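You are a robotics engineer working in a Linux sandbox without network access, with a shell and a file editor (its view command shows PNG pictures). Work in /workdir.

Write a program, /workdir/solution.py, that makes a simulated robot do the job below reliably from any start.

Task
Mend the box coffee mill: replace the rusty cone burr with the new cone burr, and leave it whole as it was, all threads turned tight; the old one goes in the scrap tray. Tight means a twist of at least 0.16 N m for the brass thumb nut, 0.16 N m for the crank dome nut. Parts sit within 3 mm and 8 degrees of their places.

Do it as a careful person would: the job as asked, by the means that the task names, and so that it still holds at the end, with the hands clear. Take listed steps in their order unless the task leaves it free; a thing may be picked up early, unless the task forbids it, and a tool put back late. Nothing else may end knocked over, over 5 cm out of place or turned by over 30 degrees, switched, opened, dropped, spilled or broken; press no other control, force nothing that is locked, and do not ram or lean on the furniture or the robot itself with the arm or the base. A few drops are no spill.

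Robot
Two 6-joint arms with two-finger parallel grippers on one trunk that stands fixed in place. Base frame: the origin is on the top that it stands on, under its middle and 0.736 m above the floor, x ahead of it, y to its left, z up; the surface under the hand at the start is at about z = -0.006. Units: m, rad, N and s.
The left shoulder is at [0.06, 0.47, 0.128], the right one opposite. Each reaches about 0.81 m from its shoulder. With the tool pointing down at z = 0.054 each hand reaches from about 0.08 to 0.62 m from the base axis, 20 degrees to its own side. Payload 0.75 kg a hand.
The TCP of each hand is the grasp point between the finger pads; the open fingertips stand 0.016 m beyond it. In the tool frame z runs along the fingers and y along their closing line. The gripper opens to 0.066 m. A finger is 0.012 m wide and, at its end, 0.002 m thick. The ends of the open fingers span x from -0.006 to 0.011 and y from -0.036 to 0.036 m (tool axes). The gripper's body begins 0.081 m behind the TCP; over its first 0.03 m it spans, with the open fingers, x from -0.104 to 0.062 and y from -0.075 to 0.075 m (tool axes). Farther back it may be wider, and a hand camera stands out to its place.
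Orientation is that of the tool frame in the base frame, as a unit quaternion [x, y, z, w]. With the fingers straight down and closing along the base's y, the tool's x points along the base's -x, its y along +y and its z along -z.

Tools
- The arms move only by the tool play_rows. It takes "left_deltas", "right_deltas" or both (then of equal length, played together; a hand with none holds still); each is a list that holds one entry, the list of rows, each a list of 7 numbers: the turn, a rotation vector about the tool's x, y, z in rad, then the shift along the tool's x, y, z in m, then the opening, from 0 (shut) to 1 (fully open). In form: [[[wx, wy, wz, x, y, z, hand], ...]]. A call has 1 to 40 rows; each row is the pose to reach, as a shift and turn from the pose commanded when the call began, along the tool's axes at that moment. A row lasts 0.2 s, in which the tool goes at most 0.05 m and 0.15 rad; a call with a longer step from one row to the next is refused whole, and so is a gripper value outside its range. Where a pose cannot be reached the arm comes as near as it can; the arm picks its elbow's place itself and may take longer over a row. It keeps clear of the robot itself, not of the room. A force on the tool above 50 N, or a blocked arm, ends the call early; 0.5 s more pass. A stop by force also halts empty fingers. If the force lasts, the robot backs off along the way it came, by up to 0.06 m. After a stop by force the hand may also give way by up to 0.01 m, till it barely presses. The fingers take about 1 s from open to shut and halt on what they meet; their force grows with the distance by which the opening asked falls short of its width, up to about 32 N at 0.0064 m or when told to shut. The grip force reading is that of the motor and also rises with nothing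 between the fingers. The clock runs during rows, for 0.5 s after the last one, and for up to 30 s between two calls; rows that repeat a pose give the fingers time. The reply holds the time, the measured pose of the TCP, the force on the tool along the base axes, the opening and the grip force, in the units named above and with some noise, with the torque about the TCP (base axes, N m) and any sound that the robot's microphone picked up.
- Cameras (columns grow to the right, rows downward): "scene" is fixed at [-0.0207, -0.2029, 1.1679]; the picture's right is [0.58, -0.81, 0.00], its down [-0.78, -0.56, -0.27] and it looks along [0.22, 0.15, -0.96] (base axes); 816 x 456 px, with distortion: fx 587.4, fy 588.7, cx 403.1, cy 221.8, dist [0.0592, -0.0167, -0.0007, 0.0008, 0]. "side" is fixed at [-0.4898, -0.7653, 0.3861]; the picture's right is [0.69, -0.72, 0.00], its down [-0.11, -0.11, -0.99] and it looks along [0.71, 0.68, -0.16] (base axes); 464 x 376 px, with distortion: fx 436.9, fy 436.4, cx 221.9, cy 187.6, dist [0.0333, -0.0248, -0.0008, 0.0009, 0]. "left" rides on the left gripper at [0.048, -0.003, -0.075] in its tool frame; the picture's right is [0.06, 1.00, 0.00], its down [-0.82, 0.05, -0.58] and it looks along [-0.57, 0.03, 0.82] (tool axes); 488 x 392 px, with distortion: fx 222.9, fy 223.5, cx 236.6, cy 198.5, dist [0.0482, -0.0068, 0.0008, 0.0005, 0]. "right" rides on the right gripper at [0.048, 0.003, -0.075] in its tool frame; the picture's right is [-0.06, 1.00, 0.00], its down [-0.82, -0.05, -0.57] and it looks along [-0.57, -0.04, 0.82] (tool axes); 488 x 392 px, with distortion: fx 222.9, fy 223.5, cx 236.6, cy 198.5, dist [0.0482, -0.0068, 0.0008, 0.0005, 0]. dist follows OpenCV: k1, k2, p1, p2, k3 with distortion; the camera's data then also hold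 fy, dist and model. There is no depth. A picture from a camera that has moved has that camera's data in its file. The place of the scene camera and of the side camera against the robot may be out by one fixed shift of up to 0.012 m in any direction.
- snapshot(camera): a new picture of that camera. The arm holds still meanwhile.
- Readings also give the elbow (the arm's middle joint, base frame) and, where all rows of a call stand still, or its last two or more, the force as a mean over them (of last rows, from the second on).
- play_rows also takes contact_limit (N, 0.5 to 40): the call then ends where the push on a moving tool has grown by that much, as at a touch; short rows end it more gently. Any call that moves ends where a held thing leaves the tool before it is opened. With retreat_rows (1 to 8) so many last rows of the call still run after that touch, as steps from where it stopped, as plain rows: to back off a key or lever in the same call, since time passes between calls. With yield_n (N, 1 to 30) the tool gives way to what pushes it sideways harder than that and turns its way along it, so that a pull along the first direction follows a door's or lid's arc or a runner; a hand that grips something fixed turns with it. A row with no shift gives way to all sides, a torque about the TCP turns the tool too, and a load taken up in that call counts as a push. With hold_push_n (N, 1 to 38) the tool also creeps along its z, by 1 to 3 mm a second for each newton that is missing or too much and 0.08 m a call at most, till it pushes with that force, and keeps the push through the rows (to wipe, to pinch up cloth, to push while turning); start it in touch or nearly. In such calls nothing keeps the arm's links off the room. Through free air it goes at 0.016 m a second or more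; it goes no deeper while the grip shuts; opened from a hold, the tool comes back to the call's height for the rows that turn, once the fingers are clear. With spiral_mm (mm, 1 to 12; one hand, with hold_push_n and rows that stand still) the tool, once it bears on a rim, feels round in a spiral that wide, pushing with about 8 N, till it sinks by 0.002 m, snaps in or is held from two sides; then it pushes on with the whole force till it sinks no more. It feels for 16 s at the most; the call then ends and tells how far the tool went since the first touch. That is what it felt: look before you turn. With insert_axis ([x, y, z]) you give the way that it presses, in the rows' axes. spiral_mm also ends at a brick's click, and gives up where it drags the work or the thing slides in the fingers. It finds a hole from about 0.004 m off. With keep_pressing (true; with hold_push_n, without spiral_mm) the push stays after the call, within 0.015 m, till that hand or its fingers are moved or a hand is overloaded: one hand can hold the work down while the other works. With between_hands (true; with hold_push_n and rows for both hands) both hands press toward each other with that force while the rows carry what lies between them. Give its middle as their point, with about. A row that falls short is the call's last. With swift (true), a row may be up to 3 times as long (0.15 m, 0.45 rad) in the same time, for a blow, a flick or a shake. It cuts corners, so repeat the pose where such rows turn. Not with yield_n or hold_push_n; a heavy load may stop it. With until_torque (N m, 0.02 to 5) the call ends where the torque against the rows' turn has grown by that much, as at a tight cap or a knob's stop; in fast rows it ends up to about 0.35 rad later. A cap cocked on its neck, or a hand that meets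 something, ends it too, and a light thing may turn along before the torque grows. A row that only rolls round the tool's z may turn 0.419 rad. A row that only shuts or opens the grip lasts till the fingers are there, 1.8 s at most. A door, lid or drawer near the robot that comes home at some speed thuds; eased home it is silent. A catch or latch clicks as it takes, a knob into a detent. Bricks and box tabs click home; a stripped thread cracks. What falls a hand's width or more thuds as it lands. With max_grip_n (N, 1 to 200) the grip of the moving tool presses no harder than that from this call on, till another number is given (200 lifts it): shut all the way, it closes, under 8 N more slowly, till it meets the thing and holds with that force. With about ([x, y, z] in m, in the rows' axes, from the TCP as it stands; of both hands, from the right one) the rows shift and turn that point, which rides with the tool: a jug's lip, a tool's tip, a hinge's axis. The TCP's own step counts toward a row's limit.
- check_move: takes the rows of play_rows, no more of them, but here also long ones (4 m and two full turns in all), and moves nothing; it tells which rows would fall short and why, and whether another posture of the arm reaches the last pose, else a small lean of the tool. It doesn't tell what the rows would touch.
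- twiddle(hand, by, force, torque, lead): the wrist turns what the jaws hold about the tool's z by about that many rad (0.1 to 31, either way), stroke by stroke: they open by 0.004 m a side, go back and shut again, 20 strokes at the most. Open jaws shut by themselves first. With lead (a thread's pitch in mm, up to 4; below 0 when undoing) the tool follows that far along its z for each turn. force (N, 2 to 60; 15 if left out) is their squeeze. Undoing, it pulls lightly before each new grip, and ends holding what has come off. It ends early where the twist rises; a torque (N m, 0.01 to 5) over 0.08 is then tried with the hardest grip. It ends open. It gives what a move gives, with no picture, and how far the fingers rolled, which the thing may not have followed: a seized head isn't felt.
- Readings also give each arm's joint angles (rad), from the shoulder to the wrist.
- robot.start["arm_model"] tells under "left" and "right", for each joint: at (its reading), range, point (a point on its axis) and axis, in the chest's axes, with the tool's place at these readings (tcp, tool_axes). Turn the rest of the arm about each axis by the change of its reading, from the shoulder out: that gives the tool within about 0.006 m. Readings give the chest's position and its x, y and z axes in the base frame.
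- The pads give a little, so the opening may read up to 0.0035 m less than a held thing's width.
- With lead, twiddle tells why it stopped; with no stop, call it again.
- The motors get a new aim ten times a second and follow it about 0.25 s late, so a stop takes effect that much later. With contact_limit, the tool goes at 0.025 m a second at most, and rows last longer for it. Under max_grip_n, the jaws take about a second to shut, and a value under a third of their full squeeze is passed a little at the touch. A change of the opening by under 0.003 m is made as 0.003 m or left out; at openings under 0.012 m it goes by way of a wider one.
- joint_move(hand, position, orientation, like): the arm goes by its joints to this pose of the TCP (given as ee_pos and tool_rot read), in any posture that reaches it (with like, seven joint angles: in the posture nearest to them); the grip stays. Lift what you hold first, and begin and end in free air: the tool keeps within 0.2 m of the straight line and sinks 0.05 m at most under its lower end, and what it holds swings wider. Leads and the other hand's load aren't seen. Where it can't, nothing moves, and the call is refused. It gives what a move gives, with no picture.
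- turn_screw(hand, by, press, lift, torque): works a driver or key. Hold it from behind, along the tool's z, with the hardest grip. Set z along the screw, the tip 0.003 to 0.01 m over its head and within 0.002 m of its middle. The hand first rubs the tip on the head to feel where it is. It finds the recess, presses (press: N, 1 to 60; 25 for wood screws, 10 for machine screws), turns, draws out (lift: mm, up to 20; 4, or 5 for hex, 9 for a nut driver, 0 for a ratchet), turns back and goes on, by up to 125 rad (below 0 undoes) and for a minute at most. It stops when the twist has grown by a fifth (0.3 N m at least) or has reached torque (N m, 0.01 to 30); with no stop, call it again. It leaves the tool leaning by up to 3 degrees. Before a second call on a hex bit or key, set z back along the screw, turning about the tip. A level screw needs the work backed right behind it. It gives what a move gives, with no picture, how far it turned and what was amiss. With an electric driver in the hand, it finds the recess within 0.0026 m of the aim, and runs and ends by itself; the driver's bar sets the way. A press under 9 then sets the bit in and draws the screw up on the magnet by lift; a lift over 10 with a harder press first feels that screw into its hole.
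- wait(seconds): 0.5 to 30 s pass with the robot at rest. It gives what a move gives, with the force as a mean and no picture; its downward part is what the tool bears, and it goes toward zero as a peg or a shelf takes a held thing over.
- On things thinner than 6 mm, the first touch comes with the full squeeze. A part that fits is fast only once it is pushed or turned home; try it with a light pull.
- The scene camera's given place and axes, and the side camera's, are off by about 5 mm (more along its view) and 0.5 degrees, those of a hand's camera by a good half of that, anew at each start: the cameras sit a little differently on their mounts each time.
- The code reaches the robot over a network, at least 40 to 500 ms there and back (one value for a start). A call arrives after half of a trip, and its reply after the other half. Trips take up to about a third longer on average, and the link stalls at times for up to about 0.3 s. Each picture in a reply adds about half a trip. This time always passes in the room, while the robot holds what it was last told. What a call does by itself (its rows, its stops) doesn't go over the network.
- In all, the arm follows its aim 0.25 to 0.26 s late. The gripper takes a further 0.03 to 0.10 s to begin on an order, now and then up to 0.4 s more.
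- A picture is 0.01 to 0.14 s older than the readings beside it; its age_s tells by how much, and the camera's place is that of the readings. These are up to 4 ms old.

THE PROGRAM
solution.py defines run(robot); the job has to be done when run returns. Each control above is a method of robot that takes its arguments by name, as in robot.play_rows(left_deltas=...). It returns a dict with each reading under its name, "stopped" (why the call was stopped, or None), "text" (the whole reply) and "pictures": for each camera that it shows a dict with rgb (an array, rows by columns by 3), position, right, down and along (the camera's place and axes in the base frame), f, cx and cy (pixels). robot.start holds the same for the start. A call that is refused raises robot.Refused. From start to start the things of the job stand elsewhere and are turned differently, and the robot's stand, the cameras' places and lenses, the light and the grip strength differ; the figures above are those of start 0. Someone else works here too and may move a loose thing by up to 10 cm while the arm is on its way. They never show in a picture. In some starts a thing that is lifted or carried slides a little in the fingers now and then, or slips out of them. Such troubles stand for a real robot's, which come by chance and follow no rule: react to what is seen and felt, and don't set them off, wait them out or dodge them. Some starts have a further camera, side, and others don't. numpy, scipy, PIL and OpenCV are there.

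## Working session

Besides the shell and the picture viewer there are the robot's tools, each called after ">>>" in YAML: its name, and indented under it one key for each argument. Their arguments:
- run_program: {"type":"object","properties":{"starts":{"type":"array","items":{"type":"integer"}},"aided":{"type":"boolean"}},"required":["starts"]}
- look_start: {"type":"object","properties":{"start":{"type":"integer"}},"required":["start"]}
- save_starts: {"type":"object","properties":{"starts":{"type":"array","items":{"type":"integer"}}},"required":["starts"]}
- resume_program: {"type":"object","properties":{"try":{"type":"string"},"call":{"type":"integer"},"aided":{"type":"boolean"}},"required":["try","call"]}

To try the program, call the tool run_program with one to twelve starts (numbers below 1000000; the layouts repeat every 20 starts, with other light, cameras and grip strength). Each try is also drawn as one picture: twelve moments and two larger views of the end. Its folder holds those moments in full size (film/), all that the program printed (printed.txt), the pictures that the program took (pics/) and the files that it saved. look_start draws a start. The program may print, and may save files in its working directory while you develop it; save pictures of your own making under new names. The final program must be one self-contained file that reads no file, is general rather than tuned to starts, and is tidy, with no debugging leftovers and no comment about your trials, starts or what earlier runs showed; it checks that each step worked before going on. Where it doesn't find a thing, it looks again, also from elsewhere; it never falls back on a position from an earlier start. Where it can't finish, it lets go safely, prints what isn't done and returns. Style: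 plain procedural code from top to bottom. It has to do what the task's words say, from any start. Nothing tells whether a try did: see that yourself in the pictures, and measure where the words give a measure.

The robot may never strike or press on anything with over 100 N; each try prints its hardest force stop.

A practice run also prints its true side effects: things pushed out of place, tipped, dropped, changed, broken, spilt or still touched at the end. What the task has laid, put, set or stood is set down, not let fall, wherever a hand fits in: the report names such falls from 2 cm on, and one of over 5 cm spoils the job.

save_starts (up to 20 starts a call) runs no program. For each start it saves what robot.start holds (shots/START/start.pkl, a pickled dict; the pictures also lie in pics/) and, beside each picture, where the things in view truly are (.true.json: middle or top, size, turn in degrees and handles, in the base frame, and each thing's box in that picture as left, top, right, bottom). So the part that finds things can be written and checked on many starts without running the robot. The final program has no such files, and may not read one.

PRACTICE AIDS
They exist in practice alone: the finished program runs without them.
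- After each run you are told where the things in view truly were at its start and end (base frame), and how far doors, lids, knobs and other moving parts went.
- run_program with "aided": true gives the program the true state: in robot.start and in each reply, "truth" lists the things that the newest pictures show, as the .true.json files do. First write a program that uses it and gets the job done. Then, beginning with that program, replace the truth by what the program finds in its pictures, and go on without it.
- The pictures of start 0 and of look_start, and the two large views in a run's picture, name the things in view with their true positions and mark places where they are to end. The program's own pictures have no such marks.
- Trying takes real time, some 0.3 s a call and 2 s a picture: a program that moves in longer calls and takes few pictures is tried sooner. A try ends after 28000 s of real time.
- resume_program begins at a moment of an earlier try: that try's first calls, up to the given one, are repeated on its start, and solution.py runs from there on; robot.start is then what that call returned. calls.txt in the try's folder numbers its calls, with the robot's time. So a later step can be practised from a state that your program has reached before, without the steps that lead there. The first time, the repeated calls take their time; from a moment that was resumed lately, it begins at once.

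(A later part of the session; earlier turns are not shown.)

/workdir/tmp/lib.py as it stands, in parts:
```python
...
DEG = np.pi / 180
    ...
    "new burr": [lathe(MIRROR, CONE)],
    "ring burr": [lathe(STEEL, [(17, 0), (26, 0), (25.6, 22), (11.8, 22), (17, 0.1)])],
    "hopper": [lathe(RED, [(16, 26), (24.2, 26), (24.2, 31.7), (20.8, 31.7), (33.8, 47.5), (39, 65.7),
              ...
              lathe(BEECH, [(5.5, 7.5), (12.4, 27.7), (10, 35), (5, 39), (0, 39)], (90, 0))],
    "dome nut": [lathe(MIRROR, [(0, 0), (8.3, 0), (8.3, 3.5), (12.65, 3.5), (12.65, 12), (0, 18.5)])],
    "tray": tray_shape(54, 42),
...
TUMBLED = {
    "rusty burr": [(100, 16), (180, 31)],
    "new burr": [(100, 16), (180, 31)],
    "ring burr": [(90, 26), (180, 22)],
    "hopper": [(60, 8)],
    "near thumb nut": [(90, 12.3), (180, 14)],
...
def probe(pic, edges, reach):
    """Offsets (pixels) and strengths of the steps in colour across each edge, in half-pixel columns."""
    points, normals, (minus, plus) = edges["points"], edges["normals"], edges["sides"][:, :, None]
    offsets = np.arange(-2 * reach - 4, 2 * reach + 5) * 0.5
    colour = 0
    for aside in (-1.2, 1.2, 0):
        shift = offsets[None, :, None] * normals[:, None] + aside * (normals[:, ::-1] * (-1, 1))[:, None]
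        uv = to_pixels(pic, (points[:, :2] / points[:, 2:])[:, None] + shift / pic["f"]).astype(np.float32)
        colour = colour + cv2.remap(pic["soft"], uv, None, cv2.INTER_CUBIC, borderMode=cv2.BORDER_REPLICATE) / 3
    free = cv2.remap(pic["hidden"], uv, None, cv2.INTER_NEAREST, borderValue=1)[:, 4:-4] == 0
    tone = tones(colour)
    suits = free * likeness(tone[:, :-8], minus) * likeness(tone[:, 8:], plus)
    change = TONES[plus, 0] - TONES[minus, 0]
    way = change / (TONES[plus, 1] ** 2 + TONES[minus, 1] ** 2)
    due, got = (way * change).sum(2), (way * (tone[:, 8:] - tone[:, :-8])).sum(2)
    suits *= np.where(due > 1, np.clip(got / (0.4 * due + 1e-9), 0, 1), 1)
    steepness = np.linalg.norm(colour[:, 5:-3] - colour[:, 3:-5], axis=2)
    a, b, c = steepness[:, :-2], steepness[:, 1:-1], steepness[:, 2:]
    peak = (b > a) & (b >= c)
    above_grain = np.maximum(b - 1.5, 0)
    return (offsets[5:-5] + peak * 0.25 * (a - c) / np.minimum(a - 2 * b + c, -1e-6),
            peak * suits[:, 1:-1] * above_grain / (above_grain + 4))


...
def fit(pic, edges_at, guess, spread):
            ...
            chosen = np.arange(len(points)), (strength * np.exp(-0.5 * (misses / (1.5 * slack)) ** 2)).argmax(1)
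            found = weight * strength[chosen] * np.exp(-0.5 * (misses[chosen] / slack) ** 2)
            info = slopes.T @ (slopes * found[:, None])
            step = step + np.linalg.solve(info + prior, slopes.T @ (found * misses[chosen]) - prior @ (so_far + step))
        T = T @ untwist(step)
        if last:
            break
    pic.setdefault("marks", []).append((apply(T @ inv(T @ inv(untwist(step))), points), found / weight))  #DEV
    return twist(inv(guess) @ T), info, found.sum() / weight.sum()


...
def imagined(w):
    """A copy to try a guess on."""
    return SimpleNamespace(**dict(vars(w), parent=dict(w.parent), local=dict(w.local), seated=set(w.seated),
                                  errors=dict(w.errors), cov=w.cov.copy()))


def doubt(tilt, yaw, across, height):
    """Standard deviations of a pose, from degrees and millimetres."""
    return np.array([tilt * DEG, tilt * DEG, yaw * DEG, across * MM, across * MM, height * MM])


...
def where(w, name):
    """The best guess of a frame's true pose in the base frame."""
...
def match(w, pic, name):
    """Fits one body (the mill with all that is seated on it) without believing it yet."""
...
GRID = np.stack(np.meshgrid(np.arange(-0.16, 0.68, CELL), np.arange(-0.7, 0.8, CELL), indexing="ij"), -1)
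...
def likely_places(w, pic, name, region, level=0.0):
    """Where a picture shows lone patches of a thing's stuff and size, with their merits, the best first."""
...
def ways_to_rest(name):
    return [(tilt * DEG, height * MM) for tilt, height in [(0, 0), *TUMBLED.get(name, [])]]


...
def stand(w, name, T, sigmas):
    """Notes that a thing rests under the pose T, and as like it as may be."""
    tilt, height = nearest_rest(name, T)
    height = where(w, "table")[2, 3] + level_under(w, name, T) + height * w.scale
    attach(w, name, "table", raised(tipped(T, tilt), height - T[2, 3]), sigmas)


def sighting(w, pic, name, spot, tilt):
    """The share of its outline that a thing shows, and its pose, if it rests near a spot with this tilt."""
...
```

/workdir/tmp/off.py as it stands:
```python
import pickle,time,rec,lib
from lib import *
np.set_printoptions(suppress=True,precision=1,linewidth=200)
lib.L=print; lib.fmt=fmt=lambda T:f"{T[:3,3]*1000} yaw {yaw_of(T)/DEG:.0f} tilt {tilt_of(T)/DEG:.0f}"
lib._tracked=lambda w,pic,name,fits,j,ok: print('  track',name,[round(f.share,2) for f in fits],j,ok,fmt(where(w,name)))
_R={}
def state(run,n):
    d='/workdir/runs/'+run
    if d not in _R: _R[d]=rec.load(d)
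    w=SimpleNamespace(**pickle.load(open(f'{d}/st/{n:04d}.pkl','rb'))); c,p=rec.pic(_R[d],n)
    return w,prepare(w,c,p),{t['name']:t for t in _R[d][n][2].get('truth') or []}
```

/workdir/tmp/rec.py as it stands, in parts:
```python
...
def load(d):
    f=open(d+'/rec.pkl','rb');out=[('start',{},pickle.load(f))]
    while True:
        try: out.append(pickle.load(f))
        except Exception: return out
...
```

View /workdir/tmp/v.png

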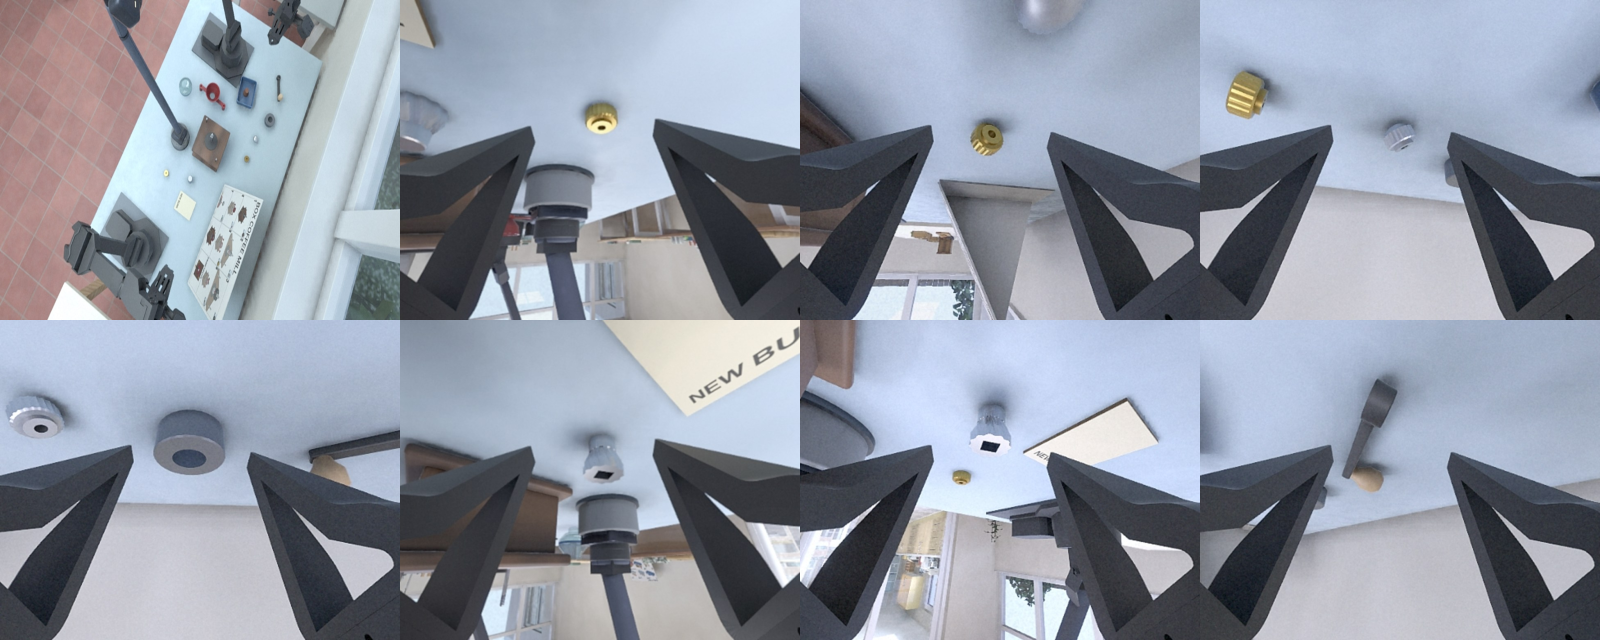

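```bash
cd /workdir/tmp; cat ../src/*.py | sed 's/(above_grain + 4))/(above_grain + pic.get("knee",4)))/; s/^    return twist(inv(guess) @ T), info, found.sum() \/ weight.sum()/    pic["last"]=(found,weight)\n&/' > lib.py; cat > data.py <<'E'
from off import *
import re
D=[]
for run,lab in (('036_start40',lambda n:180 if n<50 else 90 if n<80 else 0 if n<100 else 180 if n<140 else 100 if n<170 else 0),
                ('037_start40',lambda n:0 if n<20 else 180 if n<60 else 90 if n<87 else 0 if n<100 else 180 if n<140 else 0 if n<200 else 180 if n<240 else 90)):
  for l in open(f'/workdir/runs/{run}/log.txt'):
    m=re.match(r'\[(\d+).*VIEW (.*) (\S+)',l)
    if m:
        n,part=int(m[1]),m[2]; w,pic,_=state(run,n); p=where(w,part)[:2,3].copy(); w.parent.pop(part); D.append((run[:3],n,part,m[3],lab(n),w,pic,p))
pickle.dump(D,open('tumbled.pkl','wb'))
E
OMP_NUM_THREADS=1 python3 data.py; cat > disc.py <<'E'
from off import *
lib.TUMBLED["dome nut"].append((180,18.5))
for run,n,part,d,lab,w,pic,p in pickle.load(open('tumbled.pkl','rb')):
    if part=='crank' and lab==0: continue
    places=likely_places(w,pic,part,np.linalg.norm(GRID-p,axis=2)<0.05)
    spot=places[0][1] if places and part!='ring burr' else p
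    A,B,C=[],[],[]
    for tilt,_ in ways_to_rest(part):
        s,T=max((sighting(w,pic,part,sp,tilt) for sp in (spot,p)),key=lambda x:x[0]); A.append(s)
        g=imagined(w); stand(g,part,T,doubt(3,3,1,1)); p2=dict(pic,knee=60); B.append(match(g,p2,part).share); f,wt=p2['last']; C.append((f/wt).mean())
    k=[round(t/DEG) for t,_ in ways_to_rest(part)].index(lab)
    r=lambda X:f"{X[k]/max(x for i,x in enumerate(X) if i!=k):.2f}"
    print(n,part[:9],d,lab,f"{places[0][0]:.2f}" if places else None,np.round((spot-p)*1000),*[f"{s:.2f}" for s in A],'|',r(A),r(B),r(C))
E
OMP_NUM_THREADS=1 python3 disc.py
```

```text
31 near thum 0.14 180 0.69 [-2. -1.] 0.72 0.61 0.69 | 0.96 1.02 0.95
33 near thum 0.14 180 0.63 [ 2. -1.] 0.47 0.62 0.64 | 1.03 1.16 1.14
36 near thum 0.14 180 0.68 [-2. -3.] 0.77 0.58 0.74 | 0.96 0.93 0.84
39 near thum 0.08 180 0.64 [2. 1.] 0.49 0.57 0.64 | 1.12 1.11 1.18
41 near thum 0.08 180 0.71 [-4. -1.] 0.79 0.55 0.71 | 0.89 0.92 0.89
64 far thumb 0.14 90 0.61 [3. 0.] 0.31 0.66 0.47 | 1.41 1.49 1.51
66 far thumb 0.14 90 0.54 [ 3. -2.] 0.37 0.66 0.59 | 1.13 1.20 1.20
69 far thumb 0.14 90 0.57 [3. 0.] 0.29 0.61 0.43 | 1.42 1.72 1.79
72 far thumb 0.08 90 0.56 [ 1. -2.] 0.36 0.59 0.42 | 1.42 1.49 1.24
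75 far thumb 0.08 90 0.72 [3. 0.] 0.48 0.67 0.49 | 1.38 1.47 1.29
83 dome nut 0.14 0 0.96 [ 2. -1.] 0.65 0.49 0.62 | 1.06 1.05 1.12
85 dome nut 0.14 0 0.96 [2. 1.] 0.53 0.50 0.46 | 1.06 1.13 1.25
88 dome nut 0.14 0 0.87 [-2. -1.] 0.64 0.53 0.54 | 1.18 1.00 1.31
91 dome nut 0.08 0 0.97 [ 4. -1.] 0.49 0.46 0.44 | 1.05 1.00 1.05
93 dome nut 0.08 0 0.83 [4. 1.] 0.66 0.49 0.55 | 1.18 1.18 1.35
123 ring burr 0.14 180 0.17 [0. 0.] 0.55 0.38 0.55 | 0.99 1.08 0.89
125 ring burr 0.14 180 None [0. 0.] 0.56 0.39 0.61 | 1.10 1.14 0.99
127 ring burr 0.14 180 0.19 [0. 0.] 0.38 0.36 0.53 | 1.39 1.20 1.58
129 ring burr 0.08 180 None [0. 0.] 0.56 0.34 0.53 | 0.95 1.08 0.90
131 ring burr 0.08 180 None [0. 0.] 0.26 0.38 0.52 | 1.37 1.98 1.94
153 new burr 0.14 100 0.74 [-1. -1.] 0.37 0.48 0.41 | 1.17 1.07 1.02
155 new burr 0.14 100 0.63 [ -3. -11.] 0.35 0.47 0.41 | 1.14 0.96 0.87
158 new burr 0.14 100 0.67 [ -9. -11.] 0.46 0.46 0.45 | 1.01 1.27 1.18
162 new burr 0.08 100 0.50 [ -1. -15.] 0.42 0.54 0.38 | 1.29 1.37 1.31
165 new burr 0.08 100 0.73 [-3.  3.] 0.32 0.56 0.31 | 1.78 2.35 2.04
2 far thumb 0.06 0 0.76 [-5. -0.] 0.64 0.47 0.64 | 0.99 1.14 1.23
4 far thumb 0.06 0 0.76 [-3. -4.] 0.65 0.50 0.66 | 1.00 1.09 1.23
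7 far thumb 0.06 0 0.76 [ 5. -0.] 0.66 0.54 0.69 | 0.96 1.05 1.25
10 far thumb 0.04 0 0.76 [-5.  2.] 0.58 0.35 0.51 | 1.14 1.27 1.49
12 far thumb 0.04 0 0.76 [-5. -2.] 0.54 0.37 0.53 | 1.01 1.13 1.26
46 far thumb 0.06 180 0.68 [  2. -10.] 0.37 0.51 0.67 | 1.30 1.46 1.58
48 far thumb 0.06 180 0.76 [6. 4.] 0.62 0.50 0.72 | 1.17 1.04 0.97
51 far thumb 0.06 180 0.76 [-8.  2.] 0.62 0.49 0.72 | 1.16 1.09 1.03
53 far thumb 0.04 180 0.75 [-6. -6.] 0.53 0.42 0.65 | 1.21 1.04 0.91
56 far thumb 0.04 180 0.76 [6. 4.] 0.55 0.44 0.67 | 1.23 1.14 1.00
78 near thum 0.06 90 0.76 [-1. -5.] 0.35 0.74 0.38 | 1.95 2.05 1.74
80 near thum 0.06 90 0.76 [-3. -5.] 0.33 0.74 0.43 | 1.71 2.13 1.89
82 near thum 0.06 90 0.72 [-1. -1.] 0.32 0.73 0.44 | 1.66 1.93 1.75
84 near thum 0.04 90 0.72 [-3. -3.] 0.30 0.72 0.35 | 2.08 2.39 2.17
86 near thum 0.04 90 None [0. 0.] 0.28 0.71 0.34 | 2.10 1.85 1.83
88 dome nut 0.06 0 0.74 [  0. -15.] 0.65 0.62 0.62 | 1.05 1.14 1.24
90 dome nut 0.06 0 0.75 [ 8. -5.] 0.62 0.50 0.59 | 1.05 1.06 1.24
92 dome nut 0.06 0 0.71 [2. 9.] 0.57 0.44 0.47 | 1.21 1.28 1.39
95 dome nut 0.04 0 0.68 [ -4. -31.] 0.63 0.52 0.60 | 1.06 1.11 1.23
98 dome nut 0.04 0 0.62 [30. -1.] 0.54 0.49 0.56 | 0.96 0.95 1.16
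128 dome nut 0.06 180 0.67 [10. 11.] 0.43 0.47 0.38 | 0.82 0.81 0.68
130 dome nut 0.06 180 0.64 [-6. 27.] 0.56 0.52 0.43 | 0.77 0.70 0.69
133 dome nut 0.06 180 0.47 [ -8. -27.] 0.51 0.61 0.49 | 0.81 0.83 0.71
135 dome nut 0.04 180 None [0. 0.] 0.46 0.65 0.44 | 0.68 0.59 0.55
138 dome nut 0.04 180 0.61 [12. 41.] 0.43 0.44 0.42 | 0.96 0.86 0.83
141 ring burr 0.06 0 None [0. 0.] 0.69 0.27 0.60 | 1.14 1.17 1.39
144 ring burr 0.06 0 0.15 [0. 0.] 0.69 0.25 0.59 | 1.17 1.18 1.42
147 ring burr 0.06 0 None [0. 0.] 0.72 0.24 0.61 | 1.18 1.19 1.43
150 ring burr 0.04 0 None [0. 0.] 0.69 0.32 0.56 | 1.23 1.24 1.58
153 ring burr 0.04 0 None [0. 0.] 0.69 0.29 0.58 | 1.19 1.20 1.47
173 ring burr 0.06 0 None [0. 0.] 0.69 0.37 0.59 | 1.16 1.17 1.39
175 ring burr 0.06 0 0.16 [0. 0.] 0.67 0.28 0.58 | 1.16 1.17 1.37
178 ring burr 0.06 0 None [0. 0.] 0.71 0.30 0.61 | 1.17 1.19 1.47
180 ring burr 0.04 0 None [0. 0.] 0.66 0.35 0.55 | 1.19 1.24 1.55
183 ring burr 0.04 0 None [0. 0.] 0.67 0.27 0.54 | 1.24 1.28 1.67
186 new burr 0.06 0 0.68 [15.  8.] 0.52 0.33 0.28 | 1.58 1.47 1.31
188 new burr 0.06 0 0.71 [13.  4.] 0.49 0.30 0.23 | 1.64 1.54 1.80
191 new burr 0.06 0 0.64 [-29. -30.] 0.63 0.44 0.41 | 1.43 1.72 1.58
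194 new burr 0.04 0 0.57 [3. 2.] 0.50 0.39 0.27 | 1.29 1.42 1.50
197 new burr 0.04 0 0.46 [-43. -16.] 0.66 0.36 0.33 | 1.82 2.04 1.92
230 new burr 0.06 180 0.49 [-11.   7.] 0.30 0.44 0.55 | 1.26 1.24 1.16
232 new burr 0.06 180 0.59 [ 7. 15.] 0.28 0.41 0.39 | 0.94 1.03 0.98
234 new burr 0.06 180 0.61 [11.  5.] 0.29 0.34 0.33 | 0.97 0.69 0.86
236 new burr 0.04 180 0.57 [7. 3.] 0.27 0.34 0.34 | 0.99 1.12 1.25
239 new burr 0.04 180 0.45 [-29. -21.] 0.40 0.41 0.55 | 1.36 1.46 1.46
263 crank 0.06 90 0.76 [-21.  14.] 0.22 0.30 0.31 | 0.97 0.58 0.55
266 crank 0.06 90 0.75 [ -9. -16.] 0.20 0.25 0.38 | 0.67 0.67 0.73
268 crank 0.06 90 0.47 [-25.   2.] 0.46 0.40 0.42 | 0.88 0.44 0.44
270 crank 0.04 90 0.72 [-27.  22.] 0.20 0.32 0.23 | 1.38 0.60 0.57
273 crank 0.04 90 0.40 [-3. -4.] 0.16 0.24 0.35 | 0.68 0.40 0.40
```

```bash
cd /workdir && wc -l src/*.py && cat build.sh && cat src/00_head.py src/10_pose.py src/20_model.py
```

```text
   27 src/00_head.py
   79 src/10_pose.py
  111 src/20_model.py
  232 src/30_fit.py
  261 src/40_state.py
  186 src/50_move.py
  134 src/60_find.py
  171 src/70_plan.py
  418 src/80_work.py
  151 src/90_run.py
 1770 total
#!/bin/bash
# build.sh final | dev [experiment file]
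cd /workdir
if [ "$1" = final ]; then cat src/*.py | grep -v '#DEV' > solution.py
else cat src/*.py $2 dev/hooks.py > solution.py; fi
python3 -m py_compile solution.py && wc -l solution.py
"""Replace the rusty cone burr of a box coffee mill.

The mill is taken apart from the top down, its parts are stood on free spots of
the table, the burrs are swapped, and the mill is built up again.

The arms' readings are a few millimetres and degrees out, so all aiming is done
by sight: the outlines of simple solid models are fitted to the pictures, and
one Kalman filter keeps the poses of the parts, the size of the mill and the
errors of the arms and cameras.
"""
from types import SimpleNamespace

import cv2
import numpy as np
from scipy.spatial.transform import Rotation

MM = 0.001
DEG = np.pi / 180
HANDS = ("left", "right")
FULL_OPENING = 0.066
TIP = 0.016  # the fingertips stand this far beyond the TCP


class Trouble(Exception):
    """A step did not work out."""


# ---------------------------------------------------------------- poses

def pose(place=(0, 0, 0), turn=(0, 0, 0)):
    T = np.eye(4)
    T[:3, :3] = cv2.Rodrigues(np.array(turn, float))[0]
    T[:3, 3] = place
    return T


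def upright(place, yaw=0.0):
    return pose(place, (0, 0, yaw))


def raised(T, height):
    return pose((0, 0, height)) @ T


def inv(T):
    out = np.eye(4)
    out[:3, :3] = T[:3, :3].T
    out[:3, 3] = -T[:3, :3].T @ T[:3, 3]
    return out


def twist(T):
    """A pose as six numbers: rotation vector, then shift."""
    return np.r_[Rotation.from_matrix(T[:3, :3]).as_rotvec(), T[:3, 3]]


def untwist(six):
    return pose(six[3:], six[:3])


def apply(T, points):
    return np.asarray(points) @ T[:3, :3].T + T[:3, 3]


def adjoint(T):
    """Carries a small twist from the frame T into the frame that T is given in."""
    R = T[:3, :3]
    return np.block([[R, np.zeros((3, 3))], [np.cross(T[:3, 3], R.T).T, R]])


def from_axes(axes, place):
    return pose(place, Rotation.from_matrix(np.array(axes).T).as_rotvec())


def wrap(angle):
    return (angle + np.pi) % (2 * np.pi) - np.pi


def yaw_of(T):
    return np.arctan2(T[1, 0], T[0, 0])


def tilt_of(T):
    return np.arccos(np.clip(T[2, 2], -1, 1))


def tipped(T, tilt):
    """The pose with another tilt toward the same side."""
    side = np.arctan2(T[1, 2], T[0, 2])
    return pose(T[:3, 3], (tilt - tilt_of(T)) * np.array([-np.sin(side), np.cos(side), 0])) @ pose(-T[:3, 3]) @ T


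def pointing_down(place, heading, ahead=0.0, aside=0.0):
    """A tool pose whose camera faces the heading; the fingers lean ahead and to the left."""
    lean = pose(turn=(0, -ahead, 0)) @ pose(turn=(aside, 0, 0))
    return upright(place, heading) @ lean @ np.diag([-1.0, 1, -1, 1])


def lean_of(tool):
    return np.pi - tilt_of(tool)


def heading_of(tool):
    return np.arctan2(-tool[0, 1], tool[1, 1])


# ---------------------------------------------------------------- shapes
# In millimetres, for a mill 150 mm wide; the true size is measured. A part's
# frame lies on its bore at its lowest point.

ROOM, WOOD, RED, BRASS, IRON, STEEL, BEECH, RUST, BLUE, MIRROR = range(10)

# Mean and spread of (red - green, green - blue, log brightness) for each stuff.
TONES = np.array([
    [[-.03, -.03, 5.9], [.06, .06, .6]],
    [[.10, .02, 5.2], [.06, .05, .6]],
    [[.36, -.01, 5.1], [.14, .05, .6]],
    [[.09, .25, 5.7], [.07, .10, .6]],
    [[.00, -.02, 4.9], [.04, .04, .6]],
    [[-.01, -.03, 5.7], [.06, .06, .7]],
    [[.09, .08, 6.0], [.05, .05, .5]],
    [[.17, .06, 5.1], [.08, .06, .6]],
    [[-.12, -.16, 5.3], [.06, .07, .6]],
    [[.03, .02, 5.5], [.15, .15, 1.]]])


def lathe(stuff, profile, at=(0, 0)):
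    """An upright solid of revolution from (radius, height) pairs."""
    profile = np.array(profile, float)
    radius, heights = profile[:, 0].max(), profile[:, 1]
    return dict(stuff=stuff, profile=profile, frame=pose((*at, 0)),
                low=np.array([-radius, -radius, heights.min() - 0.01]),
                high=np.array([radius, radius, heights.max() + 0.01]))


def block(stuff, low, high, rounding=0.0):
    return dict(stuff=stuff, frame=np.eye(4), rounding=rounding,
                low=np.array(low, float), high=np.array(high, float))


def tray_shape(x, y):
    """An open tray, from half its length and half its width."""
    walls = [((-x, -y), (3.4 - x, y)), ((x - 3.4, -y), (x, y)), ((-x, -y), (x, 3.4 - y)), ((-x, y - 3.4), (x, y))]
    return [block(BLUE, (1 - x, 1 - y, 0), (x - 1, y - 1, 3.5))] + [block(BLUE, (*a, 0), (*b, 27.5)) for a, b in walls]


STUD = 75 / 2 ** 0.5
CONE = [(0, 0), (15.4, 0), (15, 7), (11, 20), (11, 30), (10.4, 31), (0, 31)]
THUMB_NUT = [lathe(MIRROR, [(0, 0), (6.5, 0), (6.5, 4.7), (12.55, 4.7), (12.55, 13)]),
             lathe(BRASS, [(12.55, 13), (11.6, 14), (3.3, 14), (3.3, 0)])]
SHAPES = {
    "mill": [block(WOOD, (-75, -75, 78), (75, 75, 92), 5),
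             block(WOOD, (-75, -75, 0), (75, 75, 14), 5),
             block(WOOD, (-62, -62, 10), (62, 62, 82), 1),
             lathe(IRON, [(33.2, 92), (33.2, 96), (0, 96)]),
             block(STEEL, (-6, -6, 96), (6, 6, 165)),
             block(STEEL, (-4, -4, 165), (4, 4, 176)),
             lathe(STEEL, [(2.9, 176), (2.9, 188.2), (0, 188.2)]),
             lathe(STEEL, [(2.9, 92), (2.9, 133.7), (0, 133.7)], (STUD, -STUD)),
             lathe(STEEL, [(2.9, 92), (2.9, 133.7), (0, 133.7)], (-STUD, STUD))],
    "rusty burr": [lathe(RUST, CONE)],
    "new burr": [lathe(MIRROR, CONE)],
    "ring burr": [lathe(STEEL, [(17, 0), (26, 0), (25.6, 22), (11.8, 22), (17, 0.1)])],
    "hopper": [lathe(RED, [(16, 26), (24.2, 26), (24.2, 31.7), (20.8, 31.7), (33.8, 47.5), (39, 65.7),
                           (35.8, 65.7), (31, 47.5), (16.4, 31)]),
               block(RED, (22, -8, 26), (75, 8, 29.5)),
               block(RED, (-75, -8, 26), (-22, 8, 29.5)),
               lathe(RED, [(0, 0.4), (9.4, 0.4), (9.4, 30), (0, 30)], (75, 0)),
               lathe(RED, [(0, 0.4), (9.4, 0.4), (9.4, 30), (0, 30)], (-75, 0))],
    "near thumb nut": THUMB_NUT,
    "far thumb nut": THUMB_NUT,
    "crank": [lathe(IRON, [(0, 0), (11, 0), (11, 12), (0, 12)]),
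              block(IRON, (8, -6, 0), (97, 6, 7.5)),
              lathe(BEECH, [(5.5, 7.5), (12.4, 27.7), (10, 35), (5, 39), (0, 39)], (90, 0))],
    "dome nut": [lathe(MIRROR, [(0, 0), (8.3, 0), (8.3, 3.5), (12.65, 3.5), (12.65, 12), (0, 18.5)])],
    "tray": tray_shape(54, 42),
}

# Where each part belongs, in the mill's frame (the drawer faces its -x).
SEATS = {
    "rusty burr": upright((0, 0, 0.096)),
    "new burr": upright((0, 0, 0.096)),
    "ring burr": upright((0, 0, 0.096)),
    "hopper": upright((0, 0, 0.092), -45 * DEG),
    "near thumb nut": upright((-STUD * MM, STUD * MM, 0.122)),
    "far thumb nut": upright((STUD * MM, -STUD * MM, 0.122)),
    "crank": upright((0, 0, 0.166), np.pi),
    "dome nut": upright((0, 0, 0.178)),
}

NUTS = ("dome nut", "near thumb nut", "far thumb nut")
ROUND = (*NUTS, "rusty burr", "new burr", "ring burr")  # their turn does not show, so none is looked for

# How a part may lie after a fall: its tilt about x in degrees, and the height of its frame.
TUMBLED = {
    "rusty burr": [(100, 16), (180, 31)],
    "new burr": [(100, 16), (180, 31)],
    "ring burr": [(90, 26), (180, 22)],
    "hopper": [(60, 8)],
    "near thumb nut": [(90, 12.3), (180, 14)],
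    "far thumb nut": [(90, 12.3), (180, 14)],
    "crank": [(90, 11), (-90, 11)],
    "dome nut": [(90, 12.3)],
}

# A finger's outline as its camera sees it (tool axes; y from the pad), from
# the outer knuckle over the tip to the root of the pad.
FINGER = np.array([(24, 70, -42), (23, 27, -40), (19, 25, -37), (8.42, 1.38, 16), (8.2, 0.1, 16),
                   (-1.3, -0.1, 16), (-21.63, 5.59, -40), (-32.5, 8.6, -70)]) * MM

# Balls that cover the fingers, the rail, the cameras and the wrist: centre in
# tool axes, radius, and the side whose finger carries the ball.
HAND_BALLS = np.array([(3, 2, 10, 5, 1), (3, -2, 10, 5, -1), (1, 7, -14, 10, 1), (1, -7, -14, 10, -1),
                       (0, 15, -42, 20, 1), (0, -15, -42, 20, -1), (0, 48, -100, 34, 0), (0, -48, -100, 34, 0),
                       (-76, 0, -108, 34, 0), (45, 0, -90, 22, 0), (0, 0, -150, 42, 0)]) * (MM, MM, MM, MM, 1)
```

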